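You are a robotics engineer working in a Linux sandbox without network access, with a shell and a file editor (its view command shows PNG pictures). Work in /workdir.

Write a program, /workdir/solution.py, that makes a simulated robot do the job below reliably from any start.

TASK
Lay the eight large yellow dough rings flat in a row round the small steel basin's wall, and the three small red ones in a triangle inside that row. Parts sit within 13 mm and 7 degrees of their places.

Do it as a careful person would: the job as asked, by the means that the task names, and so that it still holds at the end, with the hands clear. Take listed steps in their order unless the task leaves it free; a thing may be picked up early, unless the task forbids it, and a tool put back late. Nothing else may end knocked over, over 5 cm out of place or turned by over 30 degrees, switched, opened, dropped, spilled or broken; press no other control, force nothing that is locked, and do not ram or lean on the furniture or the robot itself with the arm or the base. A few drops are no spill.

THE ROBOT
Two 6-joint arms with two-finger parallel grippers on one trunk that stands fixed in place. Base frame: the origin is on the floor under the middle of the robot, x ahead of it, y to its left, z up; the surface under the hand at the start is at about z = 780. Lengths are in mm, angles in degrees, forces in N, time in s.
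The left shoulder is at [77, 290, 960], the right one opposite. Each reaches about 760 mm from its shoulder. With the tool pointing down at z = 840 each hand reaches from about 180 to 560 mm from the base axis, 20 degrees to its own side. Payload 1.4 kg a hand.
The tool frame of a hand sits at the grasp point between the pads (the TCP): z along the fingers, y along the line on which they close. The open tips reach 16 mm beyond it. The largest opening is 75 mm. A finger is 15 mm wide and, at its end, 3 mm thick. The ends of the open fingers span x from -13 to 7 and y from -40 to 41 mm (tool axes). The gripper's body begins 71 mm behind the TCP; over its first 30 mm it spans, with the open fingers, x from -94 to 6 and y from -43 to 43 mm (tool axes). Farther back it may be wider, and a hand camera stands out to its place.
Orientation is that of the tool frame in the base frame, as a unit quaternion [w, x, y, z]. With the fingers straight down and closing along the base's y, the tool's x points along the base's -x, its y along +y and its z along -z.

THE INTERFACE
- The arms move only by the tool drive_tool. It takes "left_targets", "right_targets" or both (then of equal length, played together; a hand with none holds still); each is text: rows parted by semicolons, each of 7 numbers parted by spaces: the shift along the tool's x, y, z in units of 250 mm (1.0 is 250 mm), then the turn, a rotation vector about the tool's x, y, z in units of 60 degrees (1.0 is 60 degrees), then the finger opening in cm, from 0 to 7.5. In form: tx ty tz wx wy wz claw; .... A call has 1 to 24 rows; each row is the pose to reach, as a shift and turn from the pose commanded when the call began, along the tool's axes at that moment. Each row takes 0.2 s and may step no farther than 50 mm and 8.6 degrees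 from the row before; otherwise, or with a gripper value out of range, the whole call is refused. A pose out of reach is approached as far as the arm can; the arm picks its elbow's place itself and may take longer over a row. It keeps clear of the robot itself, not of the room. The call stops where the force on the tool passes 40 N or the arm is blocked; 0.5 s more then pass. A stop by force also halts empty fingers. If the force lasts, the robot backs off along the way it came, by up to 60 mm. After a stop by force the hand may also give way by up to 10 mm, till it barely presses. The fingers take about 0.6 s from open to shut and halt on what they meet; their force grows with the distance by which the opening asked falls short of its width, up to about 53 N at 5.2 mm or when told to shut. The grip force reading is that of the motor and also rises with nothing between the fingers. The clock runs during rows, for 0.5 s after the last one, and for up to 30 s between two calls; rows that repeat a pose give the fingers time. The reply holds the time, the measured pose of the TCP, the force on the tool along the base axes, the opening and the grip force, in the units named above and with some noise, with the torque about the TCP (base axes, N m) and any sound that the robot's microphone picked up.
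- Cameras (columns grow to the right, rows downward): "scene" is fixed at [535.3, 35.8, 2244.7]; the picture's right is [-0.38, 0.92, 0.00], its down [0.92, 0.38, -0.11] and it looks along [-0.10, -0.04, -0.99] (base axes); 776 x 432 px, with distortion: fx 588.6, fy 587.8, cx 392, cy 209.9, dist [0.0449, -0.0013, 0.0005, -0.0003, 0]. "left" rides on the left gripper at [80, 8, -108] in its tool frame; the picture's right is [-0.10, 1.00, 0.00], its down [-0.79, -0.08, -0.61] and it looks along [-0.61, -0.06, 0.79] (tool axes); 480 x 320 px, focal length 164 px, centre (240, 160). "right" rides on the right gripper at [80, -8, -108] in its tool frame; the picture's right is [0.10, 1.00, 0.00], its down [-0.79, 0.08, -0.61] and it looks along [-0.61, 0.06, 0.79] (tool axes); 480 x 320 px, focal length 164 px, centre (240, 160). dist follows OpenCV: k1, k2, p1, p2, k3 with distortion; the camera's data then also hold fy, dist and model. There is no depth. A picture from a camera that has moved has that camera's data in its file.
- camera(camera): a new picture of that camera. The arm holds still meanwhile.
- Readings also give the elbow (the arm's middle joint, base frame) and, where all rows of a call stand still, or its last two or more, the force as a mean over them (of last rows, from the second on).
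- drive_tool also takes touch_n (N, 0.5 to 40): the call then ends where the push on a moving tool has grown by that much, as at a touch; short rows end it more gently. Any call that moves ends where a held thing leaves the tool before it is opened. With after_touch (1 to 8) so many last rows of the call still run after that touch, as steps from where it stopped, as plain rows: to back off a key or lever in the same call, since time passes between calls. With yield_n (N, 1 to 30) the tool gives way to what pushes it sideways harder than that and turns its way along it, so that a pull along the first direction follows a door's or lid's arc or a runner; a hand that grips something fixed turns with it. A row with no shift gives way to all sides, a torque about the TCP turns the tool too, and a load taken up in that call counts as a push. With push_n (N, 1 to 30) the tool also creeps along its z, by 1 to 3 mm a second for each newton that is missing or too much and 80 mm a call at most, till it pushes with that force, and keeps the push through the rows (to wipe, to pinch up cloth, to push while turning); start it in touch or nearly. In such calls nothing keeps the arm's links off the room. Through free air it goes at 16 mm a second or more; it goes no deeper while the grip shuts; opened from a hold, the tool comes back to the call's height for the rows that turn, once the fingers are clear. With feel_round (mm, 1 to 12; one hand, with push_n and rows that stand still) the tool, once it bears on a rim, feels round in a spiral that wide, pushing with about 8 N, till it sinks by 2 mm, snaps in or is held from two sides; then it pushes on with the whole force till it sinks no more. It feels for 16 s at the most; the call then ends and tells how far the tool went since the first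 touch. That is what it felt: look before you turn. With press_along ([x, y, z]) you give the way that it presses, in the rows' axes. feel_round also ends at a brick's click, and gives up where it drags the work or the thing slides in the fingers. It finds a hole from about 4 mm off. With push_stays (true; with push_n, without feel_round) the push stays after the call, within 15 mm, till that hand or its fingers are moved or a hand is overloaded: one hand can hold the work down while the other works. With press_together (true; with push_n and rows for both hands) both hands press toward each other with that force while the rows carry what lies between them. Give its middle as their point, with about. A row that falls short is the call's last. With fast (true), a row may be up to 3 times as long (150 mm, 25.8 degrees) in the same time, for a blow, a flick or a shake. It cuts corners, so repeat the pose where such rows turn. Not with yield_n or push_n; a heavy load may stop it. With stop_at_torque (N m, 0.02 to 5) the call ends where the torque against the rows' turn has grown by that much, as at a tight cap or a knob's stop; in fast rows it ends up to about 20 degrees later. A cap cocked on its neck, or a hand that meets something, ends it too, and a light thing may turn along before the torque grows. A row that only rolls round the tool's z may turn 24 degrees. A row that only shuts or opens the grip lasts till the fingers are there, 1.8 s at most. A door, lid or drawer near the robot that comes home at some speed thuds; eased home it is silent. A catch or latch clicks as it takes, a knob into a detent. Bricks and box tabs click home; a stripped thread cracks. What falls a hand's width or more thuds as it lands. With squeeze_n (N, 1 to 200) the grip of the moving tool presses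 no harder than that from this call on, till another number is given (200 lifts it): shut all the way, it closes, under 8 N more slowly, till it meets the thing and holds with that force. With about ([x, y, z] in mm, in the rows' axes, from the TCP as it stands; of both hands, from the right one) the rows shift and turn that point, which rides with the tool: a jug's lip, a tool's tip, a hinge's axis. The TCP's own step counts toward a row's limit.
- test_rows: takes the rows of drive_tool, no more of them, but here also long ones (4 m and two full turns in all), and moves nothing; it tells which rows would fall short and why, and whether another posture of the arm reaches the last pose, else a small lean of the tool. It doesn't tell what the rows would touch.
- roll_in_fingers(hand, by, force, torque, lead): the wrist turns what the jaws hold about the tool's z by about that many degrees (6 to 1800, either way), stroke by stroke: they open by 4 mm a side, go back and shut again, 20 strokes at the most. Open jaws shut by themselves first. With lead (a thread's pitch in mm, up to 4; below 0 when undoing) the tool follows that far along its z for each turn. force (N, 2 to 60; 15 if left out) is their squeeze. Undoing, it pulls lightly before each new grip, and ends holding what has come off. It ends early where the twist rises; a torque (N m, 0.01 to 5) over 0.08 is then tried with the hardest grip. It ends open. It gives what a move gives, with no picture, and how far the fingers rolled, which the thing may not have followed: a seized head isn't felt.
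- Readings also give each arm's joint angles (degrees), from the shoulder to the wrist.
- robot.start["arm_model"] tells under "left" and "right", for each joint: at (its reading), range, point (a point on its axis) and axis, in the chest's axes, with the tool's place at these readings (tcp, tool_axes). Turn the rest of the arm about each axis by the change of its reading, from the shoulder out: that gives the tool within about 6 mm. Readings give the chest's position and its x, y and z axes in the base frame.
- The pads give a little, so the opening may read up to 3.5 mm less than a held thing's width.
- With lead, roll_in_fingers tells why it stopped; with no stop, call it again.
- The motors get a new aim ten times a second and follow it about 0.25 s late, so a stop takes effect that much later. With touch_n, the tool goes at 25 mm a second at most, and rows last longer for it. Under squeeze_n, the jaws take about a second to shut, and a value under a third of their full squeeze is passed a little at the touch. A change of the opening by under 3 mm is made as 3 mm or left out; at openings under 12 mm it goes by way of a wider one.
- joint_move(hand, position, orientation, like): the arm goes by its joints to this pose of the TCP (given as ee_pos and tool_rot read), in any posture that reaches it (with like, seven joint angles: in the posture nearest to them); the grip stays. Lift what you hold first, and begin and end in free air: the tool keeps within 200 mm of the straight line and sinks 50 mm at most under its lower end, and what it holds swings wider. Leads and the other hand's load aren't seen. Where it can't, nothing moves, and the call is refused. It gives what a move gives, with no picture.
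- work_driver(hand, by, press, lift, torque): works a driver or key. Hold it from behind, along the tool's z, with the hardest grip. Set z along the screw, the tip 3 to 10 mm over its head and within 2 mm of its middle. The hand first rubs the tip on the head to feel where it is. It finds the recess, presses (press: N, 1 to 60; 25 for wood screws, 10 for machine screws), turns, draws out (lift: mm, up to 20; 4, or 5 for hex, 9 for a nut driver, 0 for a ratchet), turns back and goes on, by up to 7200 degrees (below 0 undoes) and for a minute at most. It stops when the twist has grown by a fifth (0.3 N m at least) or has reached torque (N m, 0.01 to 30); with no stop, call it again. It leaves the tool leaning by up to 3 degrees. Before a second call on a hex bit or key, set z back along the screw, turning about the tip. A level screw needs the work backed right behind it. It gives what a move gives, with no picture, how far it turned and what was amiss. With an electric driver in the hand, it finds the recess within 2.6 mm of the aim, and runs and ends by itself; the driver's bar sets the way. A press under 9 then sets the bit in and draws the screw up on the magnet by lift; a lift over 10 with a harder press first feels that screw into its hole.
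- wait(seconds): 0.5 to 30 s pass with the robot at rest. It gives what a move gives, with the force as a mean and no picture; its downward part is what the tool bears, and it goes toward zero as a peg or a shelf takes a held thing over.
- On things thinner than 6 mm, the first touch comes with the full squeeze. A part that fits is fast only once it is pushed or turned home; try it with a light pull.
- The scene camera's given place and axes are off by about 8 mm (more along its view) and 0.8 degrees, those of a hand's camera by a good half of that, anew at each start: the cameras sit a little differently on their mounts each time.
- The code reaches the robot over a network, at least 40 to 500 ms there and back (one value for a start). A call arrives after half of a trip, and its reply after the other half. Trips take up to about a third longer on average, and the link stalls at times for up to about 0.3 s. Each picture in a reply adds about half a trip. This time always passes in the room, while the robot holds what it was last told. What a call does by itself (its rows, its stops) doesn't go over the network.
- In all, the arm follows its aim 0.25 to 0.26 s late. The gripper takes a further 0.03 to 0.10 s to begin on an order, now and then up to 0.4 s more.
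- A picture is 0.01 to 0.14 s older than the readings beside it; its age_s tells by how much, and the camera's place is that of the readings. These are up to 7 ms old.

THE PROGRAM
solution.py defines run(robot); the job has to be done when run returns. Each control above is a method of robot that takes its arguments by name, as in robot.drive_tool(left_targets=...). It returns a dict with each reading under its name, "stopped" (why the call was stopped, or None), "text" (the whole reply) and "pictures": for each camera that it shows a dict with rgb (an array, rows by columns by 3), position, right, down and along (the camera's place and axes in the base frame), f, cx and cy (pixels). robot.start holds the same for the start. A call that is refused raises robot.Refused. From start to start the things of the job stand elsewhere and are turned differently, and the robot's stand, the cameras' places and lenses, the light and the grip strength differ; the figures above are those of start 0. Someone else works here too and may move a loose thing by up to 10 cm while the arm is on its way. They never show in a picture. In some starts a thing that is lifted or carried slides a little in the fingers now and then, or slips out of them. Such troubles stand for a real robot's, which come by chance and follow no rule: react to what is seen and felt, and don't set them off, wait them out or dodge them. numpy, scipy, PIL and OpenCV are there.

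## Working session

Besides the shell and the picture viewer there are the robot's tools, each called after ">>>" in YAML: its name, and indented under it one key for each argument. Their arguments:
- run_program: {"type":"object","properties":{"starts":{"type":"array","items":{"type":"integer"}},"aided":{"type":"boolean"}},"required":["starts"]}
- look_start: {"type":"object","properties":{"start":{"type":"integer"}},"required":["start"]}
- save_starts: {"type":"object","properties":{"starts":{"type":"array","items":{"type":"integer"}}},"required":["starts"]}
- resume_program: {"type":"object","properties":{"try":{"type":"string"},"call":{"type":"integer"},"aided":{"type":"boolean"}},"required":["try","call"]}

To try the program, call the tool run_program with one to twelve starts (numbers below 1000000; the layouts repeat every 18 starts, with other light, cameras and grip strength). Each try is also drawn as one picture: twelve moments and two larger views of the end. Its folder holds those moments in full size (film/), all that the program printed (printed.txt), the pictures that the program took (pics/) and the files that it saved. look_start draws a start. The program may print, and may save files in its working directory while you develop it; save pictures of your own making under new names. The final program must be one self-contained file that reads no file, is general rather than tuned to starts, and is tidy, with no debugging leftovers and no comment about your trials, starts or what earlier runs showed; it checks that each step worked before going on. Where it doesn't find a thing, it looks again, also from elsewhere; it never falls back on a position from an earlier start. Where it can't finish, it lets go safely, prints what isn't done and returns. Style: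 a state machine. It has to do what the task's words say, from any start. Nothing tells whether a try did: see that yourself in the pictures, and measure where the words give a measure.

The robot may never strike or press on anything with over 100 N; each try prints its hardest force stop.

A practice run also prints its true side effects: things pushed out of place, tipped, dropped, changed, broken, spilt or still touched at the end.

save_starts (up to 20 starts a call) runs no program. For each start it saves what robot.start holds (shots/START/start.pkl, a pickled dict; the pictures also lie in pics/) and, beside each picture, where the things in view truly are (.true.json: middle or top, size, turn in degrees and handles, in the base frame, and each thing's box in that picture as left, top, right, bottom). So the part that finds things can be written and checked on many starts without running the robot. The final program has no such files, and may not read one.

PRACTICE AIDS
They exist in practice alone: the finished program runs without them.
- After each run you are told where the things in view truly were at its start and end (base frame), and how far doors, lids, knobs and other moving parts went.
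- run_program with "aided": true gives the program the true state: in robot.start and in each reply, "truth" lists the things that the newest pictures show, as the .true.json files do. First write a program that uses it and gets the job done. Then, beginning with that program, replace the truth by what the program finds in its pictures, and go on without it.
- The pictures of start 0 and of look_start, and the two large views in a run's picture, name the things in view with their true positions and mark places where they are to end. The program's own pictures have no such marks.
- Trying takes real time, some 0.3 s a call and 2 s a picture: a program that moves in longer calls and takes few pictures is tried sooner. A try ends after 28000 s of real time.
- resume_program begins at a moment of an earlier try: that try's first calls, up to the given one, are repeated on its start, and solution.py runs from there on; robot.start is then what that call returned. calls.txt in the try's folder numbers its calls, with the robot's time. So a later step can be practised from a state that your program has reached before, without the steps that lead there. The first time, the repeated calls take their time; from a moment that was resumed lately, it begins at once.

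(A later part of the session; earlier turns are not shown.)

```bash
cd /workdir/dev; cat p4_job.py
```

```text
# ---------------------------------------------------------------------------- the job

State = Enum("State", "SURVEY CALIBRATE SEARCH DECIDE APPROACH GRASP CARRY LAY INSPECT RECOVER FINISH DONE")
MOST_VISITS = {State.SURVEY: 90, State.CALIBRATE: 5, State.CARRY: 80, State.RECOVER: 20}
MOST_TRIES = 8                                # for each ring
STAGES = (26.0, 13.0)                         # on its way down, the hand stops to look at these heights
RELEASE = 4.0                                 # the fingers open so much wider than a ring


def match(seen, known):
    """Pair the things that a hand camera shows with known ones, allowing for a common shift."""
    pairs = [(a, b) for a in seen for b in known if a.kind == b.kind and apart(a.centre, b.centre) < 90]
    if not pairs:
        return []
    shifts = np.array([b.centre - a.centre for a, b in pairs])
    agree = apart(shifts[:, None], shifts) < 15
    best = np.argmax(agree.sum(1) - norm(shifts) / 40)
    return [pair for pair, fits in zip(pairs, agree[best]) if fits]


class Job:
    """The state machine: each state is a method that returns the next state."""

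    def __init__(self, robot):
        self.robot = robot
        self.arms = []
        self.arms += [Arm(robot, side, self.arms) for side in ("left", "right")]
        self.table = None
        self.transfer = None                  # the one under way
        self.rotation = self.target = None    # how and where its ring is to be set down
        self.tried_places = []
        self.searched = set()
        self.calibrated = False

    def run(self):
        state, visits = State.SURVEY, Counter()
        while state is not State.DONE:
            visits[state] += 1
            if visits[state] > MOST_VISITS.get(state, np.inf):
                state = State.FINISH
            dbg("==", state.name)  #DBG
            try:
                state = getattr(self, state.name.lower())()
            except (Stopped, self.robot.Refused) as reason:
                print(f"{state.name.lower()} was cut short: {reason}")
                state = State.RECOVER

    # Finding things

    def survey(self):
        """With both arms out of the way, see what lies where."""
        for arm in self.arms:
            arm.park()
            arm.refit()
        for _ in range(3):
            view = View(self.robot.camera(camera="scene")["pictures"]["scene"])
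            rim = find_basin(view, Grid(*WORKSPACE), (30, 30, 1.5))
            if rim:
                break
        else:
            rim = next(filter(None, (find_basin(*picture, (30, 30, 5)) for picture in self.sweep())), None)
        if not rim:
            print("The basin is nowhere to be seen.")
            self.table = None
            return State.FINISH
        table = Table(view, at_height(rim.centre, RIM_Z))
        if self.table:
            table.inherit(self.table)
        self.table = table
        dbg_table(table)  #DBG
        if not self.calibrated:               # it holds only if none of its landmarks was moved meanwhile
            self.calibrated = all(arm.landmarks and all(table.shows(place) for *_, place in arm.landmarks)
                                  for arm in self.arms)
        return State.DECIDE if self.calibrated else State.CALIBRATE

    def sweep(self):
        """Hand camera pictures of all the table within reach, each with a grid for its middle."""
        for arm in self.arms:
            inward = -np.sign(arm.kinematics.base[1])
            for azimuth, radius in ((35, 380), (30, 560), (0, 540), (0, 350), (-25, 380)):
                point = at_height(arm.kinematics.base + radius * heading(inward * azimuth), TABLE_Z)
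                pose = viewpoint(arm, self.table, point, 0.0)
                if pose:
                    arm.travel(*pose)
                    yield arm.look(), Grid(point - 200, point + 200)
            arm.park()

    def search(self):
        """Look with the hand cameras for rings that the scene camera doesn't show."""
        table = self.table
        for view, grid in self.sweep():
            for ring in find_rings(view, grid, table.resting, (30, 30, 8), 30.0):
                near = any(other.kind == ring.kind and apart(other.centre, ring.centre) < 15 for other in table.rings)
                if table.lacks(ring.kind) and not near:
                    table.seat(ring, ring.normal)
                    table.rings.append(replace(ring, sightings=[]))
            if not any(map(table.lacks, COUNT)):
                break
        return State.SURVEY

    def calibrate(self):
        """Learn how each arm's readings and camera sit in the scene camera's frame."""
        table = self.table
        for arm in self.arms:
            arm.forget()
            own = [ring.centre for ring in table.rings if ring.centre[1] * arm.kinematics.base[1] > 0]
            middle = np.mean(own, 0) if own else at_height(arm.kinematics.base + (380, 0, 0), BOARD_Z)
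            between = (middle + table.basin) / 2
            aims = (table.basin, 0), (middle, -60), (middle, 60), (between, 0), (between, -50), (between, 50)
            for count, (point, roll) in enumerate(aims):
                pose = viewpoint(arm, table, point, roll)
                if not pose or (count >= 4 and arm.knows_fingertips()):
                    continue
                if arm.opening < 75.0:
                    arm.open(75.0)
                arm.travel(*pose)
                view = arm.look()
                if not arm.knows_fingertips():
                    arm.sight_fingertips(view)
                    arm.fit_mount()
                self.take_bearings(arm, view, point)
            arm.park()
        return State.SURVEY

    def take_bearings(self, arm, view, point, least=1):
        """Refit an arm's frame to all that its view shows round a point; tells whether that was enough."""
        table, grid = self.table, Grid(point - 230, point + 230)
        seen = [*find_rings(view, grid, table.resting, (30, 30, 30), 15.0), find_basin(view, grid, (30, 30, 30))]
        pairs = match(list(filter(None, seen)), table.rings + [Ring("steel", table.basin)])
        if len(pairs) >= least:
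            for thing, known in pairs:
                arm.note(view, thing, known.centre)
            arm.refit()
        dbg(arm.side, "seen", len(seen) - 1, "rim", seen[-1] and seen[-1].centre, "pairs", len(pairs), "tips", [len(r) for r in arm.tip_rays.values()], "mount", arm.mount - arm.given_mount, "offsets", arm.offsets, arm.shift)  #DBG
        return len(pairs) >= least

    def look(self, arm):
        """A hand camera's picture, and the basin's rim if it is seen near its known place."""
        view, basin = arm.look(), self.table.basin
        rim = apart(view.position, basin) < 260 and locate_basin(view, basin, 10.0, (6, 6, 3))
        if not rim or apart(rim.centre, basin) > 18:
            return view, None
        view.allow_for_glare(rim.centre)
        return view, rim

    # Choosing

    def decide(self):
        """Choose the next transfer: the yellow row first, and rings astray in the basin before others."""
        table = self.table
        if any(map(table.is_doubtful, table.rings)):
            return State.INSPECT
        for kind in COUNT:
            places = table.free_places(kind)
            loose = [ring for ring in table.rings
                     if ring.kind == kind and not table.is_placed(ring) and ring.tries < MOST_TRIES]
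            strays = [ring for ring in loose if table.holds(ring.centre)]
            outside = [ring for ring in loose if ring not in strays]
            choices = [([ring], place) for ring in strays for place in places + [None]]
            choices += [(outside, place) for place in places if outside]
            for rings, place in choices:
                if place is None or table.roomiest(kind, place, rings[0])[1] > -3:
                    self.transfer = plan_transfer(self.arms, table, rings, place)
                    if self.transfer:
                        dbg_transfer(self.transfer, place)  #DBG
                        return State.APPROACH
            if places and table.lacks(kind) and kind not in self.searched:
                self.searched.add(kind)
                return State.SEARCH
            if places and loose and self.make_room(kind, places[0]):
                return State.DECIDE
        return State.FINISH

    def make_room(self, kind, place):
        """Mark the placed ring that crowds a place most for laying anew; tells whether there is one."""
        gaps = self.table.gaps(kind, place)[1:]
        crowding = [(gap, ring) for gap, ring in zip(gaps, self.table.rings)
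                    if gap < 0 and self.table.is_placed(ring) and ring.tries < MOST_TRIES]
        if crowding:
            ring = min(crowding, key=lambda entry: entry[0])[1]
            ring.faulty = ring.examined = True
        return bool(crowding)

    # Picking up

    def approach(self):
        """Hover over the ring and see how it lies; plan anew where that is not as was thought."""
        arm, ring = self.transfer.arm, self.transfer.ring
        ring.tries += 1
        arm.open(approach_opening(self.table, ring))
        for attempt in range(4):
            grip, normal, height = self.transfer.grip, ring.normal, ring.centre[2]
            arm.hover(grip.position, grip.rotation)
            view, _ = self.look(arm)
            seen = locate_ring(view, ring, 15.0, (10, 10, 5))
            dbg_seen("hover", arm, ring, seen)  #DBG
            if not seen:
                if attempt == 0 and self.take_bearings(arm, view, ring.centre, 2):
                    continue
                self.table.rings.remove(ring)
                break
            self.table.seat(ring, seen.normal)
            arm.note(view, seen, ring.centre)
            arm.anchor(view, seen, ring.centre)
            ring.sightings = [(view, ring.centre)] + seen.sightings[1:]
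            if angle_between(normal, ring.normal) < 6 and abs(height - ring.centre[2]) < 2:
                return State.GRASP
            self.transfer = plan_transfer([arm], self.table, [ring], self.transfer.place)
            if not self.transfer:
                break
            dbg_transfer(self.transfer, None)  #DBG
        return State.SURVEY

    def grasp(self):
        """Lower the fingers on both sides of the ring, close them lightly and lift it."""
        arm, ring, grip = self.transfer.arm, self.transfer.ring, self.transfer.grip
        if self.straddle():
            arm.take(ring.in_tool(grip.position, grip.rotation))
            self.table.rings.remove(ring)
            self.tried_places = []
            arm.refit()
            arm.rise()
            if arm.check_held(self.look(arm)[0]):
                return State.CARRY
            self.table.rings.append(replace(ring, examined=False))
        arm.let_go(approach_opening(self.table, ring))
        return State.SURVEY

    def straddle(self):
        """Bring the open fingers down by sight; tells whether the ring now lies between them."""
        arm, ring, grip = self.transfer.arm, self.transfer.ring, self.transfer.grip
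        sighted = False
        for height in STAGES:
            arm.lower(grip.position + height * upward(grip.rotation), grip.rotation)
            view, _ = self.look(arm)
            seen = locate_ring(view, ring, 7.5, (5, 5, 3), 8.0)
            dbg_seen("low %d miss %s" % (height, (arm.pose()[0] - grip.position - height * upward(grip.rotation)) @ grip.rotation), arm, ring, seen)  #DBG
            if seen:
                arm.anchor(view, seen, ring.centre)
                sighted = True
        if not sighted:
            return False
        flat = ring.tilt < 10
        touched = arm.touch_down(grip.position, grip.rotation, 4.0 if flat else 1.0)
        dbg("  down", (arm.pose()[0] - grip.position) @ grip.rotation, touched, "bend %.0f" % arm.kinematics.margins(arm.joints)[ELBOW])  #DBG
        if arm.pose()[0][2] > grip.position[2] + 7:       # a finger stands on something
            return False
        if flat and touched:
            arm.note_touch(ring.centre[2] - TUBE)
        return True

    # Setting down

    def carry(self):
        """Bring the ring over its place."""
        arm, place = self.transfer.arm, self.transfer.place
        self.rotation = plan_drop(arm, self.table, place)
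        if self.rotation is not None:
            dbg_drop(arm, self.table, place, self.rotation)  #DBG
            arm.hover(arm.over(place, self.rotation, 0), self.rotation)
            if self.line_up():
                return State.LAY
        return self.divert()

    def line_up(self):
        """Look at the place and its neighbours, and choose the very point; tells whether all is well."""
        arm, place, table = self.transfer.arm, self.transfer.place, self.table
        view, rim = self.look(arm)
        if not arm.check_held(view):
            raise Stopped("the ring is no longer in the fingers")
        if table.holds(place):
            dbg("  rim", rim and rim.centre - table.basin)  #DBG
            if not rim:
                return False
            arm.note(view, rim, table.basin)
            arm.anchor(view, rim, table.basin)
        seen = find_rings(view, Grid(place - 100, place + 100), table.resting, (6, 6, 1.5), 5.0)
        dbg_neighbours(table, seen)  #DBG
        table.take_in(seen)
        self.target, gap = table.roomiest(arm.held.kind, place)
        dbg("  target", self.target - place, "gap %.1f" % gap)  #DBG
        return gap > -4

    def divert(self):
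        """The place can't be used: head for a spare spot on a board instead."""
        transfer, table = self.transfer, self.table
        self.tried_places.append(transfer.place)
        spots = [spot for spot in table.spare_spots(transfer.ring.kind) if not table.holds(spot)
                 and all(apart(spot, tried) > 30 for tried in self.tried_places)]
        if not spots:
            self.put_back()
            return State.SURVEY
        transfer.place = min(spots, key=lambda spot: apart(spot, transfer.ring.centre))
        transfer.arm.refit()
        return State.CARRY

    def lay(self):
        """Lower the ring by sight, set it down and let go."""
        arm, rotation = self.transfer.arm, self.rotation
        for height in STAGES:
            arm.lower(arm.over(self.target, rotation, height), rotation)
            dbg("  low %d miss" % height, arm.pose()[0] - arm.over(self.target, rotation, height))  #DBG
            if not self.line_up():
                arm.rise()
                return self.divert()
        touched = arm.touch_down(arm.over(self.target, rotation, 0), rotation, 3.0)
        dbg("  laid", arm.pose()[0] - arm.over(self.target, rotation, 0), touched, "bend %.0f" % arm.kinematics.margins(arm.joints)[ELBOW])  #DBG
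        self.table.rings.append(Ring(arm.held.kind, self.target, tries=self.transfer.ring.tries))
        arm.let_go(arm.held.width + RELEASE)
        dbg_laid(self)  #DBG
        return State.SURVEY

    def put_back(self):
        """Set the held ring down where it was taken from."""
        arm, grip = self.transfer.arm, self.transfer.grip
        arm.refit()
        arm.hover(grip.position, grip.rotation)
        arm.touch_down(grip.position, grip.rotation, 0.0)
        arm.let_go(arm.held.width + RELEASE)

    # Checking

    def inspect(self):
        """See from several sides whether the rings that lie close to something lie flat."""
        table = self.table
        rings = list(filter(table.is_doubtful, table.rings))
        middle = np.mean([ring.centre for ring in rings], 0)
        arm = min(self.arms, key=lambda arm: apart(arm.kinematics.base, middle))
        views = []
        for pose in filter(None, (viewpoint(arm, table, middle, roll, 235.0) for roll in (-70, 0, 70))):
            arm.travel(*pose)
            view, rim = self.look(arm)
            if rim:
                arm.anchor(view, rim, table.basin)
                views.append(view)
        for ring in rings:
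            ring.examined = True
            seen = list(filter(None, (locate_ring(view, ring, 7.5, (5, 5, 3), 5.0) for view in views)))
            if len(seen) > 1:
                normal = fit_outline(ring.kind, [one.sightings[0] for one in seen], UP, (5, 5, 3), 20.0)[1]
                dbg_inspect(table, ring, seen, normal)  #DBG
                if angle_between(normal, UP) > 6:
                    ring.faulty = True
                    table.seat(ring, normal)
        return State.SURVEY

    def recover(self):
        """After a stop: get clear, and go on with the ring if it is still in the fingers."""
        for arm in self.arms:
            if arm.held and arm.check_held(self.look(arm)[0]):
                arm.rise()
                return self.divert()
            if not arm.parked:
                arm.let_go(arm.held.width + RELEASE if arm.held else arm.opening)
        return State.SURVEY

    def finish(self):
        """Leave the hands empty and clear, and say what is not done."""
        for arm in self.arms:
            try:
                if arm.held:
                    self.put_back()
                arm.park()
            except (Stopped, self.robot.Refused) as reason:
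                print(f"The {arm.side} hand could not be brought clear: {reason}")
        missing = {kind: len(self.table.free_places(kind)) if self.table else count for kind, count in COUNT.items()}
        for kind, count in missing.items():
            if count:
                print(f"Not done: {count} of the {COUNT[kind]} {kind} rings are not flat in their places.")
        if not any(missing.values()):
            print("All rings lie in their places.")
        return State.DONE


def run(robot):
    Job(robot).run()
```

```bash
cd /workdir/dev; cat p3_plan.py; cat p5_dbg.py
```

```text
# ---------------------------------------------------------------------------- the table

def opened(mask, size):
    """A mask without its parts that are narrower than so many cells."""
    return ndimage.binary_opening(mask, np.ones((size, size)))


def cells_of(mask):
    return np.argwhere(mask)[:, ::-1].astype(np.int32)


class Table:
    """What a scene picture shows: the basin, the boards, the rings and any other things."""

    def __init__(self, view, basin):
        self.basin = basin                    # the middle of its rim
        self.phase = dict.fromkeys(COUNT, 0.0)            # how the row and the triangle are turned
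        grid = self.grid = Grid(*WORKSPACE)
        yellowness, redness, light = (np.nan_to_num(grid.resample(view, image, BOARD_Z))
                                      for image in (view.yellowness, view.redness, view.rgb[..., 1]))
        cloth = (yellowness > view.cloth - 0.13) & (abs(redness) < 0.1)
        redness -= np.median(redness[cloth])
        cloth &= (redness > -0.03) | (light > 0.8 * np.median(light[cloth]))
        top = np.zeros(cloth.shape, np.uint8)
        cv2.fillConvexPoly(top, cv2.convexHull(cells_of(opened(cloth, 7))), 1)
        covered = (top == 1) & ~cloth & (apart(grid.xy, basin[:2]) > RIM_RADIUS + 10) & (redness < 0.3)

        wood = opened(covered & (redness > 0.04) & (yellowness < view.cloth - 0.1), 4)
        grain = ndimage.gaussian_gradient_magnitude(light, 1) / (light + 1)
        labels, count = ndimage.label(wood)
        boards = np.zeros(wood.shape, np.uint8)
        for label in range(1, count + 1):
            part = labels == label
            box = cv2.minAreaRect(cells_of(part))
            plain = np.median(grain[part]) < 0.032
            if plain and min(box[1]) * grid.CELL > 60 and part.sum() > 0.45 * np.prod(box[1]):
                cv2.fillConvexPoly(boards, np.int32(np.round(16 * cv2.boxPoints(box))), 1, shift=4)
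        outside, inside = (ndimage.distance_transform_edt(boards == value) for value in (0, 1))
        self.off_board = ndimage.gaussian_filter((outside - inside) * grid.CELL, 1.5)
        others = opened(covered & (self.off_board > 8), 15) | (light == 0)      # or what is out of sight
        self.others = ndimage.binary_dilation(others, iterations=12)

        self.rings = []
        view.allow_for_glare(basin)
        for ring in find_rings(view, grid, self.resting, (30, 30, 1.5), 6.0):
            if self.lacks(ring.kind):
                self.rings.append(self.resting(ring.kind, ring.centre))

    def inherit(self, earlier):
        """Take over what was known of the rings that have not moved, or that this picture misses."""
        for old in earlier.rings:
            ring = self.ring_at(old.kind, old.centre, 18)
            if ring:
                ring.tries = max(ring.tries, old.tries)
                if old.examined and apart(ring.centre, old.centre) < 8:
                    ring.centre[2], ring.normal = old.centre[2], old.normal
                    ring.examined, ring.faulty = True, old.faulty
            elif self.lacks(old.kind):
                self.rings.append(old)
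        for kind, phase in earlier.phase.items():
            centres = [ring.centre for ring in self.rings if ring.kind == kind and self.holds(ring.centre)]
            self.phase[kind] = max([phase] + [bearing(centre - self.basin) for centre in centres], key=lambda turned:
                                   sum(apart(self.places(kind, turned), c).min() < TOLERANCE for c in centres))

    def take_in(self, seen):
        """Bring the rings on the boards up to date with those that a hand camera has seen."""
        for ring in seen:
            if self.holds(ring.centre):       # the steel mirrors rings that aren't there
                continue
            known = self.ring_at(ring.kind, ring.centre, 12)
            if known:
                known.centre = at_height(ring.centre, known.centre[2])
            else:
                self.rings.append(self.resting(ring.kind, ring.centre))

    def ring_at(self, kind, point, within):
        return next((ring for ring in self.rings if ring.kind == kind and apart(ring.centre, point) < within), None)

    def lacks(self, kind):
        return sum(ring.kind == kind for ring in self.rings) < COUNT[kind]

    def holds(self, point):
        """Whether a point lies over the basin."""
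        return apart(point, self.basin) < RIM_RADIUS

    def resting(self, kind, point):
        """A ring as it would lie at a point: flat, or leaning on a board's edge."""
        point = at_height(point, TABLE_Z + TUBE)
        beyond = self.grid.look_up(self.off_board, point)
        if self.holds(point):
            return Ring(kind, at_height(point, FLOOR_Z + TUBE))
        if beyond < 0:
            return Ring(kind, at_height(point, BOARD_Z + TUBE))
        if beyond > RADIUS[kind] + 2:
            return Ring(kind, point)
        around = spokes(UP, 12)
        away = unit(self.grid.look_up(self.off_board, point + 8 * around) @ around)
        lean = np.arctan2(BOARD_Z - TABLE_Z, RADIUS[kind] + beyond)
        return Ring(kind, point + UP * RADIUS[kind] * np.sin(lean), UP * np.cos(lean) + away * np.sin(lean))

    def seat(self, ring, normal):
        """Set how a ring leans, and with that how high its middle lies."""
        by_edge = abs(self.grid.look_up(self.off_board, ring.centre)) < ring.width / 2 + 4
        propped = by_edge or self.gaps(ring.kind, ring.centre, ring).min() < 0
        if angle_between(normal, UP) < 10 or not propped:
            ring.normal, base = UP, self.height(ring.centre + 8 * spokes(UP, 4)).max()
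        else:
            ring.normal, base = normal, self.height(ring.centre + ring.radius * unit(at_height(normal, 0)))
        ring.centre = at_height(ring.centre, base + TUBE + ring.radius * norm(ring.normal[:2]))
        ring.examined = True

    def height(self, points):
        """Of the floor, board or cloth under points."""
        outside = np.where(self.grid.look_up(self.off_board, points) < 3, BOARD_Z, TABLE_Z)
        return np.where(self.holds(points), FLOOR_Z, outside)

    def wall_distance(self, points):
        """From points to the basin's wall, taken in a section through its middle."""
        foot, top = np.array([FLOOR_RADIUS + RIM_TUBE, FLOOR_Z]), np.array([RIM_RADIUS, RIM_Z])
        offset = np.stack([apart(points, self.basin), points[..., 2]], -1) - foot
        part = np.clip(offset @ (top - foot) / np.sum((top - foot) ** 2), 0, 1)
        return norm(offset - part[..., None] * (top - foot)) - RIM_TUBE

    def places(self, kind, phase=None):
        """Where the rings of a kind belong."""
        angles = (self.phase[kind] if phase is None else phase) + 360 * np.arange(COUNT[kind]) / COUNT[kind]
        return at_height(self.basin, FLOOR_Z + TUBE) + PATTERN[kind] * heading(angles)

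    def is_placed(self, ring):
        return not ring.faulty and apart(self.places(ring.kind), ring.centre).min() < TOLERANCE

    def is_doubtful(self, ring):
        """Whether a ring lies in its place, but so close to the wall or another that it may rest on it."""
        wall, *others = self.gaps(ring.kind, ring.centre, ring)
        return self.is_placed(ring) and not ring.examined and min(wall + 3, *others, 1) < 0.5

    def shows(self, point):
        """Whether the middle of the basin or of a ring is at a point."""
        return any(apart(point, middle) < 6 for middle in [self.basin] + [ring.centre for ring in self.rings])

    def free_places(self, kind):
        """The places that still want a ring, the farthest from the robot first."""
        placed = [ring for ring in self.rings if ring.kind == kind and self.is_placed(ring)]
        free = [place for place in self.places(kind) if all(apart(place, ring.centre) > TOLERANCE for ring in placed)]
        return sorted(free, key=lambda place: -norm(place[:2]))

    def gaps(self, kind, points, but=None):
        """For a ring at each point: its gap to the basin's wall (first) and to each other ring."""
        outer = RADIUS[kind] + TUBE
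        wall = np.where(self.holds(points), FLOOR_RADIUS - outer - apart(points, self.basin), 50.0)
        return np.array([wall] + [apart(points, ring.centre) - outer - ring.radius - TUBE
                                  for ring in self.rings if ring is not but])

    def roomiest(self, kind, place, but=None):
        """The point near a place that leaves a ring room all round, and its least gap."""
        steps = np.arange(-6, 6.1, 0.5)
        shifts = corners((steps, steps, [0]))
        shifts = shifts[norm(shifts) <= 6]
        gaps = self.gaps(kind, place + shifts, but)
        best = np.argmin(excess(1 - gaps[0], 1) + excess(3 - gaps[1:], 1).sum(0) + excess(norm(shifts), 2))
        return place + shifts[best], gaps[:, best].min()

    def spare_spots(self, kind, but=None):
        """Points on the bare boards and in the basin where a ring can be laid aside."""
        cells = self.grid.xy[::12, ::12][self.off_board[::12, ::12] < -RADIUS[kind] - 8]
        spots = [at_height(cell, BOARD_Z + TUBE) for cell in cells]
        spots += [at_height(self.basin, FLOOR_Z + TUBE) + shift
                  for shift in np.vstack([np.zeros(3), 30 * spokes(UP, 6), 60 * spokes(UP, 12)])]
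        return [spot for spot in spots if self.gaps(kind, spot, but).min() > 8]


# ---------------------------------------------------------------------------- planning

DETOUR_COST = 6.0                             # of laying a ring down on the way
CLOSING, SLANT, _ = corners((np.arange(0, 360, 6), np.arange(-45, 46, 5), [0])).T
POSTURES = about(2, CLOSING) @ about(1, SLANT) @ DOWNWARD     # all with the fingertips level


@dataclass
class Grips:
    """Ways for a hand to hold a ring across its width; each field has one entry for each way."""
    rotation: np.ndarray
    position: np.ndarray
    normal: np.ndarray                        # the ring's normal in the tool frame
    cost: np.ndarray

    def __getitem__(self, index):
        return Grips(*(values[index] for values in vars(self).values()))

    def best(self, count):
        order = np.argsort(self.cost)[:count]
        return self[order[np.isfinite(self.cost[order])]]


def approach_opening(table, ring):
    return ring.width + (8 if table.holds(ring.centre) else 16)


def find_grips(arm, table, ring, picking, but, pinch_x=PINCH_X):
    """The ways to take a ring where it lies, or to lay one there; but is the ring that moves."""
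    rotation = turn(unit(np.cross(UP, ring.normal)) * np.radians(ring.tilt)) @ POSTURES
    opening = approach_opening(table, ring) if picking else GRIP[ring.kind] + 3

    # The fingers go as far past the middle of the strand as the surface under them lets them.
    ends = np.vstack([fingertips(opening), fingertips(GRIP[ring.kind])]) - (pinch_x, 0, TIP_Z)
    ends = ring.centre + ends @ rotation.swapaxes(1, 2)
    surface = np.maximum(table.height(ends), ring.centre[2] - TUBE if ring.tilt < 10 else TABLE_Z)
    depth = np.minimum((ends[..., 2] - surface).min(1) / np.maximum(-rotation[:, 2, 2], 0.1), 6.0)
    position = ring.centre - rotation[:, :, 0] * pinch_x - rotation[:, :, 2] * (TIP_Z - depth)[:, None]

    normal = ring.normal @ rotation
    cost = excess(angle_between(-rotation[:, :, 2], UP), 30)
    if picking:
        cost += excess(abs(SLANT), 35) + excess(4 - depth, 2)
        cost += excess(angle_between(normal, unit(arm.mount - FINGERTIP)) - 45, 14)
    cost[depth < (0.5 if picking else -3)] = np.inf
    above = position + (TRAVEL_Z + TUBE - ring.centre[2]) * UP
    cost += np.maximum(arm.strain(position, rotation), arm.strain(above, rotation))
    grips = Grips(rotation, position, normal, cost).best(600)

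    hand = np.vstack([finger(opening, -1).reshape(-1, 3), finger(opening, 1).reshape(-1, 3),
                      corners(BODY), corners(CAMERA), corners(WRIST)])
    points = grips.position[:, None] + hand @ grips.rotation.swapaxes(1, 2)
    tips, upper = points[:, hand[:, 2] > -10], points[:, hand[:, 2] < -10]
    clear = (upper[..., 2] - table.height(upper)).min(1)
    if apart(ring.centre, table.basin) < RIM_RADIUS + 150:
        clear = np.minimum(clear, table.wall_distance(points).min(1))
    for other in table.rings:
        if other is not but and apart(other.centre, ring.centre) < 100:
            clear = np.minimum(clear, other.distance(tips).min(1))
    over_others = table.grid.look_up(table.others, points[:, ::4]).sum(1)
    grips.cost += np.where(clear > 0, excess(7 - clear, 2.5), np.inf) + np.sqrt(4 * over_others)
    return grips.best(300)


def pair_up(picks, drops):
    """The cheapest pick for any of the drops, and that cost; a ring keeps its slant in the fingers."""
    if not len(picks.cost) or not len(drops.cost):
        return None, np.inf
    slant = np.degrees(np.arccos(np.clip(picks.normal @ drops.normal.T, -1, 1)))
    cost = picks.cost[:, None] + drops.cost + np.where(slant < 42, excess(slant, 12), np.inf)
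    best = np.argmin(cost.min(1))
    return picks[best], cost[best].min()


@dataclass
class Transfer:
    """A ring's way to a place."""
    arm: Arm
    ring: Ring
    place: np.ndarray
    grip: Grips
    cost: float


def cheapest(transfers):
    best = min(transfers, key=lambda transfer: transfer.cost, default=None)
    return best if best and np.isfinite(best.cost) else None


def plan_transfer(arms, table, rings, place):
    """The best transfer of one of these rings to a place, or to a spot on the way there; or None.

    With place None, the ring is only to be laid aside.
    """
    kind, moved = rings[0].kind, rings[0] if len(rings) == 1 else None
    picks = {(arm, ring): find_grips(arm, table, ring, True, ring) for arm in arms for ring in rings}

    def grips_at(point, picking):
        return {arm: find_grips(arm, table, Ring(kind, point), picking, moved) for arm in arms}

    def transfers_to(point, drops, extra):
        for (arm, ring), ways in picks.items():
            grip, cost = pair_up(ways, drops[arm])
            yield Transfer(arm, ring, point, grip, cost + extra + 2 * ring.tries * (moved is None))

    options = []
    if place is not None:
        drops = grips_at(place, False)
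        options = list(transfers_to(place, drops, 0.0))
        if cheapest(options) and cheapest(options).cost < DETOUR_COST + 1:
            return cheapest(options)
    spots = [spot for spot in table.spare_spots(kind, moved) if all(apart(spot, r.centre) > 20 for r in rings)]
    spots = [spot for spot in spots if place is not None or not table.holds(spot)]
    shared = sorted(spots, key=lambda spot: max(apart(spot, arm.kinematics.base) for arm in arms))[:6]
    for spot in shared + sorted(spots, key=lambda spot: apart(spot, rings[0].centre))[:3]:
        onward = 0.0
        if place is not None:
            onward = min(pair_up(ways, drops[arm])[1] for arm, ways in grips_at(spot, True).items())
        options += transfers_to(spot, grips_at(spot, False), onward + DETOUR_COST)
    return cheapest(options)


def plan_drop(arm, table, place):
    """The tool's axes for laying the held ring flat at a place, or None."""
    drops = find_grips(arm, table, Ring(arm.held.kind, place), False, None, arm.held.centre[0])
    drops.cost += excess(angle_between(drops.normal, arm.held.normal), 12)
    return next(iter(drops.best(1).rotation), None)


def viewpoint(arm, table, point, roll, distance=270.0):
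    """A pose from which the hand camera sees a point just beyond the fingers, or None."""
    pitch, yaw, turned = corners((np.arange(-40, 21, 5), np.arange(-30, 31, 10), roll + np.arange(-60, 61, 20))).T
    rotation = posture(bearing(point - arm.kinematics.base), pitch, yaw, turned)
    sight = arm.mount + distance * arm.mount_axes @ unit(np.array([0, -0.27, 1]))
    position = point - rotation @ sight
    slant = angle_between(rotation @ (arm.mount - sight), UP)
    cost = arm.strain(position, rotation) + excess(slant, 20) + excess(abs(turned - roll), 25) + excess(abs(yaw), 25)
    lowest = position[:, 2] + (rotation[:, 2] @ fingertips(75.0).T).min(1)
    cost[(lowest < TRAVEL_Z) | (apart(position, arm.kinematics.base) < 200)] = np.inf
    if table:
        hand = position[:, None] + np.vstack([corners(BODY), corners(CAMERA)]) @ rotation.swapaxes(1, 2)
        cost += table.grid.look_up(table.others, hand).sum(1)
    best = np.argmin(cost)
    return (position[best], rotation[best]) if np.isfinite(cost[best]) else None


# ---- development wrapper
import pickle, time, traceback
np.set_printoptions(precision=1, suppress=True, linewidth=200)
LIMIT = 1500
_L = {"log": [], "truth": {}, "clock": 0.0, "f": None, "t0": time.time()}

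def dbg(*a):
    if _L["f"] is None: _L["f"] = open("dbg.txt", "w")
    if a and a[0] == "==": a = a + ("t=%.0f call=%d" % (_L["clock"], len(_L["log"])),)
    print(*a, file=_L["f"], flush=True)

def _true(kind, point):
    """True ring nearest to a table-frame point; returns it with its centre in the table frame."""
    off = _L.get("off")
    c = [x for x in _L["truth"].get("last", []) if "dough ring" in x["name"] and kind in x["name"]]
    if off is None or not c: return None
    x = min(c, key=lambda x: apart(off(np.array(x["centre"])), point))
    return off(np.array(x["centre"])), x["tilt"]

def dbg_table(t):
    T = _L["truth"].get("last", [])
    s = ""
    b = [x for x in T if "small steel basin" in x["name"]]
    if b:
        b = np.array(b[0]["centre"]); d = at_height(t.basin - b, 0)
        B = np.array([x["centre"] for x in T if "dough ring" in x["name"]]); A = np.array([r.centre for r in t.rings])
        if "off" not in _L:
            D = apart(A[:, None], B + d); j = D.argmin(1); ok = D.min(1) < 25
            za, zb = A[ok, 0] + 1j * A[ok, 1], B[j[ok], 0] + 1j * B[j[ok], 1]
            k = np.linalg.lstsq(np.c_[zb, np.ones(len(zb))], za, rcond=None)[0]
            _L["off"] = lambda p: np.array([(k[0] * (p[0] + 1j * p[1]) + k[1]).real, (k[0] * (p[0] + 1j * p[1]) + k[1]).imag, p[2]])
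            dbg("  scene scale %.4f turn %.2f" % (abs(k[0]), np.angle(k[0], deg=True)))
        s = "basin err %s TRUE " % (t.basin - _L["off"](b))[:2] + " ".join("r%.1f/a%.0f/z%.1f/t%.0f" % (apart(c, b), bearing(c - b), c[2], x["tilt"]) for x in T if "dough ring" in x["name"] for c in [np.array(x["centre"])] if apart(c, b) < 119)
    if _L.get("laid") and "off" in _L:
        kind, target, R, b0 = _L.pop("laid"); x = _true(kind, target)
        if x: dbg("  LAYERR", kind, "basin" if apart(target, b0) < 119 else "board", (x[0] - target) @ R, "tilt %.0f" % x[1], "basin moved %.1f" % apart(b0, t.basin))
    dbg("  table", t.basin[:2], len(t.rings), "placed", sum(map(t.is_placed, t.rings)), "phase", {k: round(float(v)) for k, v in t.phase.items()}, s)
    dbg("   in basin", " ".join("r%.1f/a%.0f%s" % (apart(r.centre, t.basin), bearing(r.centre - t.basin), "F" * r.faulty) for r in t.rings if t.holds(r.centre)))

def dbg_transfer(t, place):
    a = t.arm; j = a.solve(t.grip.position, t.grip.rotation); w = (a.kinematics.gearing @ j + a.kinematics.zero)[3:]
    dbg("  transfer", a.side, t.ring.kind, t.ring.centre, "tilt %.0f" % t.ring.tilt, "->", t.place, "" if place is None or place is t.place else "RELAY", "cost %.1f" % t.cost, "slant %.0f" % np.degrees(np.arcsin(t.grip.normal[0])), "wrist", w, "tries", t.ring.tries)

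def dbg_drop(arm, t, place, R):
    j = arm.solve(arm.over(place, R, 0), R); w = (arm.kinematics.gearing @ j + arm.kinematics.zero)[3:]
    dbg("  drop wrist", w, "closing vs radial %.0f" % ((bearing(R[:, 1]) - bearing(place - t.basin) + 90) % 180 - 90), "back vs inward %.0f" % angle_between(unit(at_height(R[:, 0], 0)), unit(at_height(place - t.basin, 0))), "ring tilt %.0f" % arm.held.carried(np.zeros(3), R).tilt, "clear wall %.1f rings %.1f" % _clear(arm, t, place, R))

def _clear(arm, t, place, R):
    p = arm.over(place, R, 0); pts = p + np.vstack([finger(GRIP[arm.held.kind], s).reshape(-1, 3) for s in (-1, 1)]) @ R.T
    return t.wall_distance(pts).min(), min([r.distance(pts).min() for r in t.rings] + [99])

def dbg_seen(tag, arm, ring, seen):
    x = _true(ring.kind, ring.centre)
    dbg(" ", tag, "NONE" if seen is None else "d %s tilt %.0f dir %.0f q %.2f" % (seen.centre - ring.centre, seen.tilt, bearing(seen.normal), seen.quality), "guess tilt %.0f dir %.0f" % (ring.tilt, bearing(ring.normal)), "" if x is None else "true d %s tilt %.0f" % (x[0] - ring.centre, x[1]))

def dbg_held(arm, g, seen):
    p, R = arm.pose(); h = seen.in_tool(p, R) if seen else None
    x = _true(g.kind, g.carried(p, R).centre)
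    dbg("  held", g.centre, np.degrees(np.arcsin(g.normal[:2])), "->", "NONE" if h is None else "d %s %s q %.2f" % (h.centre - g.centre, np.degrees(np.arcsin(h.normal[:2]) - np.arcsin(g.normal[:2])), seen.quality), "sq %.1f w %.1f" % (arm.squeeze, arm.width), "exp tilt %.0f" % g.carried(p, R).tilt, "" if x is None else "true d %s tilt %.0f" % ((x[0] - p) @ R - g.centre, x[1]))

def dbg_neighbours(t, seen):
    out = []
    for r in seen:
        x = _true(r.kind, r.centre); k = t.ring_at(r.kind, r.centre, 12)
        out.append("%s%s q%.1f" % ("NEW" if k is None else "", r.centre - (x[0] if x else k.centre if k else 0), r.quality))
    if out: dbg("  near", *out)

def dbg_inspect(t, ring, seen, normal):
    x = _true(ring.kind, ring.centre)
    dbg("  inspect", ring.kind, "n", len(seen), "tilt %.1f" % angle_between(normal, UP), "single", np.array([s.tilt for s in seen]), "q", np.array([s.quality * 10 for s in seen]), "gaps", np.sort(t.gaps(ring.kind, ring.centre, ring))[:2], "" if x is None else "true tilt %.1f" % x[1])

def dbg_laid(job):
    _L["laid"] = (job.transfer.ring.kind, job.target.copy(), job.rotation, job.table.basin.copy())

class _Spy:
    def __init__(self, robot):
        self._r, self.start, self.Refused = robot, robot.start, robot.Refused
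    def __getattr__(self, name):
        def call(**kw):
            r = getattr(self._r, name)(**kw)
            _L["clock"] = r.get("clock", _L["clock"])
            if r.get("truth"):
                T = r["truth"]; _L["truth"]["last"] = T.get("things", T) if isinstance(T, dict) else T
            _L["log"].append((name, kw, r))
            if _L["clock"] > LIMIT: raise KeyError("dev limit")
            if r.get("stopped"): dbg("  STOPPED", name, r["stopped"][:90])
            return r
        return call

def run(robot):
    try:
        _L["job"] = Job(_Spy(robot)); _L["job"].run()
    except Exception:
        dbg(traceback.format_exc()); print(traceback.format_exc()[-300:])
    finally:
        print("clock %.0f calls %d real %.0f" % (_L["clock"], len(_L["log"]), time.time() - _L["t0"]))
        pickle.dump((robot.start, _L["log"]), open("log.pkl", "wb"))
```

```bash
cd /workdir/dev; cat p1_vision.py; cat x_close.py
```

```text
# ---------------------------------------------------------------------------- pictures

class View:
    """A picture with its camera's pose and the colour maps that the fits work on."""

    def __init__(self, picture):
        self.position = np.array(picture["position"], float)
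        axes = np.array([picture["right"], picture["down"], picture["along"]], float).T
        self.axes = Rotation.from_matrix(axes).as_matrix()
        self.focal = np.array([picture["f"], picture.get("fy", picture["f"])])
        self.middle = np.array([picture["cx"], picture["cy"]]) - 0.5
        self.lens = np.array(picture.get("dist", np.zeros(5)), float)
        self.rgb = cv2.GaussianBlur(picture["rgb"].astype(np.float32), (0, 0), 0.7)
        r, g, b = self.rgb.transpose(2, 0, 1)
        self.yellowness = (g - b) / (g + 25)
        self.redness = (r - g) / (r + g + 25)
        cloth = (self.yellowness > 0.27) & (abs(self.redness) < 0.09) & (g > 60)
        self.cloth, self.cloth_chroma = 0.41, 85.0
        if cloth.sum() > 2000:
            self.cloth, self.cloth_chroma = np.median(self.yellowness[cloth]), np.median((g - b)[cloth])
        not_red = np.clip((0.26 - self.redness) / 0.08, 0, 1)
        self.maps = {                         # each runs from 0 off the thing to 1 on it
            "yellow": np.clip((self.yellowness - self.cloth - 0.03) / 0.16, 0, 1) * not_red,
            "red": np.clip((self.redness - 0.26) / 0.2, 0, 1),
            "steel": np.clip((self.cloth - 0.06 - self.yellowness) / (self.cloth - 0.12), 0, 1),
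        }

    def project(self, points):
        local = (points - self.position) @ self.axes
        u = local[..., :2] / np.maximum(local[..., 2:], 1.0)
        if self.lens.any():
            k1, k2, p1, p2, k3 = self.lens
            x, y = u[..., 0], u[..., 1]
            r2 = x * x + y * y
            k = 1 + r2 * (k1 + r2 * (k2 + r2 * k3))
            u = np.stack([x * k + 2 * p1 * x * y + p2 * (r2 + 2 * x * x),
                          y * k + 2 * p2 * x * y + p1 * (r2 + 2 * y * y)], -1)
        return u * self.focal + self.middle

    def pixels_per_mm(self, point):
        return self.focal[0] / max((point - self.position) @ self.axes[:, 2], 20.0)

    def sample(self, image, pixels):
        """Values of an image at pixels; NaN outside the picture and where it is hidden."""
        return ndimage.map_coordinates(image, [pixels[..., 1], pixels[..., 0]], order=1, cval=np.nan)

    def hull(self, points, margin):
        """The pixels in the convex hull of these points, and within a margin round it."""
        mask = np.zeros(self.rgb.shape[:2], np.uint8)
        pixels = np.clip(self.project(points.reshape(-1, 3)), -5000, 5000)
        cv2.fillConvexPoly(mask, cv2.convexHull(np.int32(np.round(pixels))), 1)
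        return cv2.dilate(mask, np.ones((2 * margin + 1,) * 2, np.uint8)) > 0

    def hide(self, points, margin=2):
        """Leave the hull of these points out of all fits."""
        hidden = self.hull(points, margin)
        for image in self.maps.values():
            image[hidden] = np.nan

    def allow_for_glare(self, rim):
        """Inside the basin, where glare makes them pale, tell the rings by any strong colour."""
        inside = self.hull(rim + (RIM_RADIUS - 8) * spokes(UP, 36), 0)
        r, g, b = self.rgb.transpose(2, 0, 1)
        for kind, chroma in (("yellow", g - b - np.maximum(r - g - 30, 0)), ("red", r - g)):
            strong = np.clip((chroma / self.cloth_chroma - 0.4) / 0.4, 0, 1)
            self.maps[kind] = np.maximum(self.maps[kind], inside * strong)

    def unsquashed(self, centre, axis, ratio):
        """The view in which a thing that is squashed along an axis has its own shape again."""
        squash = np.eye(3) + (ratio - 1) * np.outer(axis, axis)
        view = copy(self)
        view.position, view.axes = centre + np.linalg.solve(squash, self.position - centre), squash @ self.axes
        return view


class Grid:
    """A level grid of cells on which pictures are seen from straight above."""
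    CELL = 2.0

    def __init__(self, low, high):
        self.low = np.array(low[:2], float)
        x, y = (np.arange(a, b, self.CELL) for a, b in zip(low[:2], high[:2]))
        self.xy = np.stack(np.meshgrid(x, y, indexing="ij"), -1)

    def resample(self, view, image, z):
        points = np.dstack([self.xy, np.full(self.xy.shape[:2], z)])
        return view.sample(image, view.project(points))

    def band_mean(self, values, inner, outer):
        """Round each cell: the mean of the seen values in an annulus, and the share seen."""
        n = int(outer / self.CELL) + 1
        r = self.CELL * np.hypot(*np.mgrid[-n:n + 1, -n:n + 1])
        kernel = ((r >= inner) & (r <= outer)).astype(np.float32)
        total, seen = (cv2.filter2D(a.astype(np.float32), -1, kernel / kernel.sum(),
                                    borderType=cv2.BORDER_CONSTANT)
                       for a in (np.nan_to_num(values), np.isfinite(values)))
        return total / np.maximum(seen, 0.05), seen

    def peaks(self, score, least, spacing):
        """The places of the local maxima, best first."""
        size = 2 * int(spacing / self.CELL) + 1
        top = (score >= ndimage.maximum_filter(score, size)) & (score > least)
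        return self.xy[top][np.argsort(-score[top])]

    def look_up(self, values, points):
        cell = np.round((points[..., :2] - self.low) / self.CELL).astype(int)
        cell = np.clip(cell, 0, np.array(values.shape) - 1)
        return values[cell[..., 0], cell[..., 1]]


WORKSPACE = ((140.0, -740.0), (860.0, 760.0))


def outline(eye, centre, normal, radius, tube, count):
    """Points on a torus's outer, then inner outline, with their outward and lengthwise directions."""
    out = spokes(normal, count)
    strand, along = centre + radius * out, np.cross(normal, out)
    side = unit(np.cross(strand - eye, along)) * np.sign((eye - centre) @ normal)
    return (np.vstack([strand + tube * side, strand - tube * side]),
            np.vstack([side, -side]), np.vstack([along, along]), strand)


def trace_edges(view, kind, centre, normal, reach):
    """Search up to reach pixels across a modelled outline for the edge in the picture.

    Returns the outline's points, the edge's offsets from them (pixels, outward), how a
    shift of each point changes its offset, which edges were found and which were in view.
    """
    shape = (RIM_RADIUS, RIM_TUBE, 120) if kind == "steel" else (RADIUS[kind], TUBE, 40)
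    points, outward, along, strand = outline(view.position, centre, normal, *shape)
    rays = unit(points - view.position)
    if kind == "steel":
        visible = np.arange(len(points)) < len(strand)
    else:
        visible = norm(np.cross(rays[:, None], strand - view.position)).min(1) > TUBE - 0.4
    visible &= (points - view.position) @ view.axes[:, 2] > 25
    pixels = view.project(points)
    slopes = np.stack([(view.project(points + 0.1 * e) - pixels) / 0.1 for e in np.eye(3)], -1)
    tangent = unit(np.einsum("nij,nj->ni", slopes, along))
    across = np.column_stack([tangent[:, 1], -tangent[:, 0]])
    across *= np.sign(np.einsum("ni,nij,nj->n", across, slopes, outward))[:, None]

    steps = np.arange(-reach - 1.5, reach + 1.6, 0.5)
    profile = view.sample(view.maps[kind], pixels[:, None] + steps[:, None] * across[:, None])
    visible &= np.isfinite(profile[:, abs(steps) < 1.6]).all(1)
    fall = np.nan_to_num(profile[:, :-4] - profile[:, 4:])
    steps = steps[2:-2]
    best = np.argmax((fall * (1 - 0.3 * (steps / reach) ** 2))[:, 1:-1], 1) + 1
    a, b, c = (fall[np.arange(len(fall)), best + i] for i in (-1, 0, 1))
    found = visible & (b > 0.25)
    offsets = steps[best] + np.clip(0.25 * (a - c) / np.minimum(a - 2 * b + c, -1e-3), -0.75, 0.75)
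    return points, offsets, np.einsum("ni,nij->nj", across, slopes), found, visible


def fit_outline(kind, sightings, normal, spread, tilt_spread, capture=4.0):
    """Fit one normal, and a centre for each (view, centre) sighting, to the edges seen.

    spread (mm; along x, y, z) and tilt_spread tell how well the guess is known, capture
    how far off its outline may be.  Returns the centres, the normal, and for each
    sighting the share of the visible outline that fits and the share that is visible.
    """
    views = [view for view, _ in sightings]
    guess = np.array([centre for _, centre in sightings], float)
    centres, first_normal, count = guess.copy(), normal, len(views)
    swell = np.zeros(count)                   # blur makes an outline seem wider, in pixels
    stiffness = np.r_[np.tile(np.r_[1 / np.asarray(spread, float), 2.0], count),
                      np.full(3, 1 / np.radians(tilt_spread))] ** 2
    for part in (1.0, 0.8, 0.6, 0.4, 0.3, 0.3, 0.3):
        error = np.r_[np.column_stack([guess - centres, -swell]).ravel(), np.cross(normal, first_normal)]
        matrix, pull = np.diag(stiffness), stiffness * error
        quality, seen = [], []
        for i, view in enumerate(views):
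            scale = view.pixels_per_mm(centres[i])
            reach = max(1.5, np.ceil(2 * part * capture * scale) / 2)
            points, offsets, slopes, found, visible = trace_edges(view, kind, centres[i], normal, reach)
            misfit = offsets - swell[i]
            rows = np.zeros((len(points), len(pull)))
            rows[:, 4 * i:4 * i + 3], rows[:, 4 * i + 3] = slopes, 1.0
            rows[:, -3:] = np.cross(points - centres[i], slopes)
            weights = found / (1 + (misfit / (0.35 * reach)) ** 2)
            matrix += rows.T @ (rows * weights[:, None])
            pull += rows.T @ (misfit * weights)
            fits = found * np.exp(-(misfit / (0.6 + 0.4 * scale)) ** 2)
            quality.append(fits.sum() / max(visible.sum(), 1))
            seen.append(visible.mean() * (2 if kind == "steel" else 1))
        step = np.linalg.solve(matrix, pull)
        centres += step[:-3].reshape(count, 4)[:, :3]
        swell += step[3:-3:4]
        normal = turn(step[-3:]) @ normal
    return centres, normal, quality, seen


def leanings(normal):
    """A normal and others that lean from it by up to 45 degrees."""
    leant = [np.cos(a) * normal + np.sin(a) * spokes(normal, n)
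             for a, n in ((np.radians(15), 6), (np.radians(30), 10), (np.radians(45), 14))]
    return np.vstack([normal, *leant])


def likely_poses(view, kind, centre, normal, search):
    """Coarse search round a guess: the best few (centre, normal) with unlike normals."""
    steps = np.linspace(-search, search, 2 * int(search / 2.5) + 1)
    axes = spokes(normal, 4)[:2]
    shifts = np.stack(np.meshgrid(steps, steps), -1).reshape(-1, 2) @ axes
    moved = (view.project(centre + shifts) - view.project(centre))[:, None]
    poses = []
    for leant in leanings(normal):
        flanks, _, _, strand = outline(view.position, centre, leant, RADIUS[kind], TUBE + 4, 20)
        values = view.sample(view.maps[kind], view.project(np.vstack([strand, flanks])) + moved)
        on, outside, inside = np.split(values, 3, axis=1)
        contrast = on - 0.4 * outside - 0.6 * inside
        score = np.nansum(contrast, 1) / np.maximum(np.isfinite(contrast).sum(1), 11)
        poses.append((score.max(), centre + shifts[np.argmax(score)], leant))
    poses.sort(key=lambda pose: -pose[0])
    chosen = []
    for score, place, leant in poses:
        if score > max(0.2, 0.7 * poses[0][0]) and all(angle_between(leant, n) > 25 for _, n in chosen):
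            chosen.append((place, leant))
    return chosen[:3]


def locate_ring(view, guess, search, spread, tilt_spread=40.0):
    """The ring near a guess, fitted to this view and to the guess's earlier sightings, or None."""
    best, best_score = None, 0.0
    for centre, normal in likely_poses(view, guess.kind, guess.centre, guess.normal, search):
        sightings = [(view, centre)] + guess.sightings
        centres, normal, quality, seen = fit_outline(guess.kind, sightings, normal, spread, tilt_spread)
        turned = angle_between(normal, guess.normal)      # one view fits two ways of leaning alike
        score = np.mean(quality) - 0.002 * turned
        if quality[0] > 0.5 and seen[0] > 0.35 and turned < min(3 * tilt_spread + 20, 55) and score > best_score:
            fitted = [(v, c) for (v, _), c in zip(sightings, centres)]
            best, best_score = Ring(guess.kind, centres[0], normal, quality[0], fitted), score
    return best


def find_rings(view, grid, resting, spread, tilt_spread):
    """All rings on a part of the table, the surest first; resting(kind, point) tells how one would lie."""
    rings = []
    for kind, radius in RADIUS.items():
        values = grid.resample(view, view.maps[kind], TABLE_Z + 12)
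        on, seen = grid.band_mean(values, radius - 4, radius + 4)
        hole, _ = grid.band_mean(values, 0, radius - 8)
        labels, count = ndimage.label(values > 0.5)
        blobs = [grid.xy[labels == label] for label in range(1, count + 1)]
        blobs = [cells for cells in blobs if 0.3 < len(cells) * grid.CELL ** 2 / (4 * np.pi * radius * TUBE) < 1.8]
        found = []
        for seed in [*grid.peaks((on - hole) * (seen > 0.4), 0.25, 12), *(cells.mean(0) for cells in blobs)]:
            guess = resting(kind, seed)
            if all(apart(guess.centre, ring.centre) > 10 for ring in found):
                found += filter(None, [locate_ring(view, guess, 7.5, spread, tilt_spread)])
        for cells in blobs:                   # from afar, a leaning ring may show no hole
            guess = resting(kind, cells.mean(0))
            if (view.pixels_per_mm(guess.centre) * (radius - TUBE) < 5
                    and abs(norm(cells - cells.mean(0)).max() - radius - TUBE) < 5):
                found.append(guess)
        for ring in sorted(found, key=lambda ring: -ring.quality):
            if all(other.kind != kind or apart(ring.centre, other.centre) > 10 for other in rings):
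                rings.append(ring)
    return rings


def locate_basin(view, guess, capture, spread):
    """The basin's rim near a guess of its middle, or None."""
    centres, _, quality, seen = fit_outline("steel", [(view, guess)], UP, spread, 0.7, capture)
    return Ring("steel", centres[0]) if quality[0] > 0.45 and quality[0] * seen[0] > 0.1 else None


def find_basin(view, grid, spread):
    values = grid.resample(view, view.maps["steel"], RIM_Z)
    edge = RIM_RADIUS + RIM_TUBE
    wall, seen = grid.band_mean(values, edge - 9, edge - 2)
    around, _ = grid.band_mean(values, edge + 2, edge + 9)
    seeds = grid.peaks((wall - around) * (seen > 0.4), 0.35, 40)[:3]
    return next(filter(None, (locate_basin(view, at_height(seed, RIM_Z), 8.0, spread) for seed in seeds)), None)


def find_fingertip(view, bare, point):
    """The direction to the fingertip near a point, or None; bare shows what is behind it."""
    left, top = np.round(view.project(point)).astype(int) - (20, 16)
    window = np.s_[top:top + 38, left:left + 41]
    front, back = (v.rgb[window][..., :2].mean(-1) for v in (view, bare))
    contrast = back - np.percentile(front[-8:], 15)
    cover = np.clip(((back - front) / np.maximum(contrast, 10) - 0.15) / 0.7, 0, 1)
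    labels, _ = ndimage.label(cover > 0.5)
    if not labels[-12:].any():
        return None
    cover *= ndimage.binary_dilation(labels == np.bincount(labels[-12:].ravel())[1:].argmax() + 1, iterations=3)
    width = cover.sum(1)
    row = int(np.argmax(width >= 1.8))        # half the width of the blunt end, whatever the blur
    if not 3 <= row < 30:
        return None
    column = np.average(np.arange(41), weights=cover[row - 1:row + 2].sum(0))
    if contrast[row - 3:row + 5, max(int(column) - 4, 0):int(column) + 6].min() < 25:
        return None
    pixel = (left + column, top + row - (width[row] - 1.8) / (width[row] - width[row - 1]))
    return unit(view.axes @ np.r_[(pixel - view.middle) / view.focal, 1])

import os
def run(robot):
    k=0
    while True:
        try: os.mkdir(f"/workdir/dev/slots/{k}"); break
        except FileExistsError: k+=1
    METHOD=k%4
    print("METHOD",METHOD)
    job=_L["job"]=Job(_Spy(robot))
    SEQ={0:{"red":[41,38,35],"yellow":[55,52,49]},1:{"red":[40,37,34],"yellow":[53.5,50.5,47.5]},2:{"red":[38.5,35.5,32.5],"yellow":[51,48,45]},3:{"red":[39,34],"yellow":[54,48]}}[METHOD]
    try:
        job.survey(); 
        while not job.calibrated: job.calibrate(); job.survey()
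        def step(arm,o):
            t=_L["clock"]; s=""
            try: arm.drive([arm.aim],o)
            except Slipping: s="!"
            return "%.1f/%.1f%s"%(arm.width,arm.squeeze,s)
        for kind,arm,cycles in (("red",job.arms[1],32),("yellow",job.arms[0],22)):
            for n in range(2):
                rings=sorted([r for r in job.table.rings if r.kind==kind],key=lambda r:-r.centre[1])
                ring=rings[n]
                place=job.table.free_places(kind)[-1-n]
                job.transfer=plan_transfer([arm],job.table,[ring],place); dbg_transfer(job.transfer,place)
                if job.approach() is State.GRASP and job.straddle():
                    seq=SEQ[kind]
                    step(arm,seq[0]+7)
                    for c in range(cycles):
                        out=[step(arm,seq[0])]
                        for a,b in zip(seq,seq[1:]): out.append(step(arm,arm.width-(a-b)-0.1))
                        if c%4==3: out.append("h"+step(arm,arm.width))
                        dbg("    CLOSE",kind,*out)
                    arm.open(approach_opening(job.table,ring))
                arm.refit(); arm.rise(); job.survey()
    except Exception:
        dbg(traceback.format_exc()); print(traceback.format_exc()[-300:])
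    print("clock %.0f"%_L["clock"])
```

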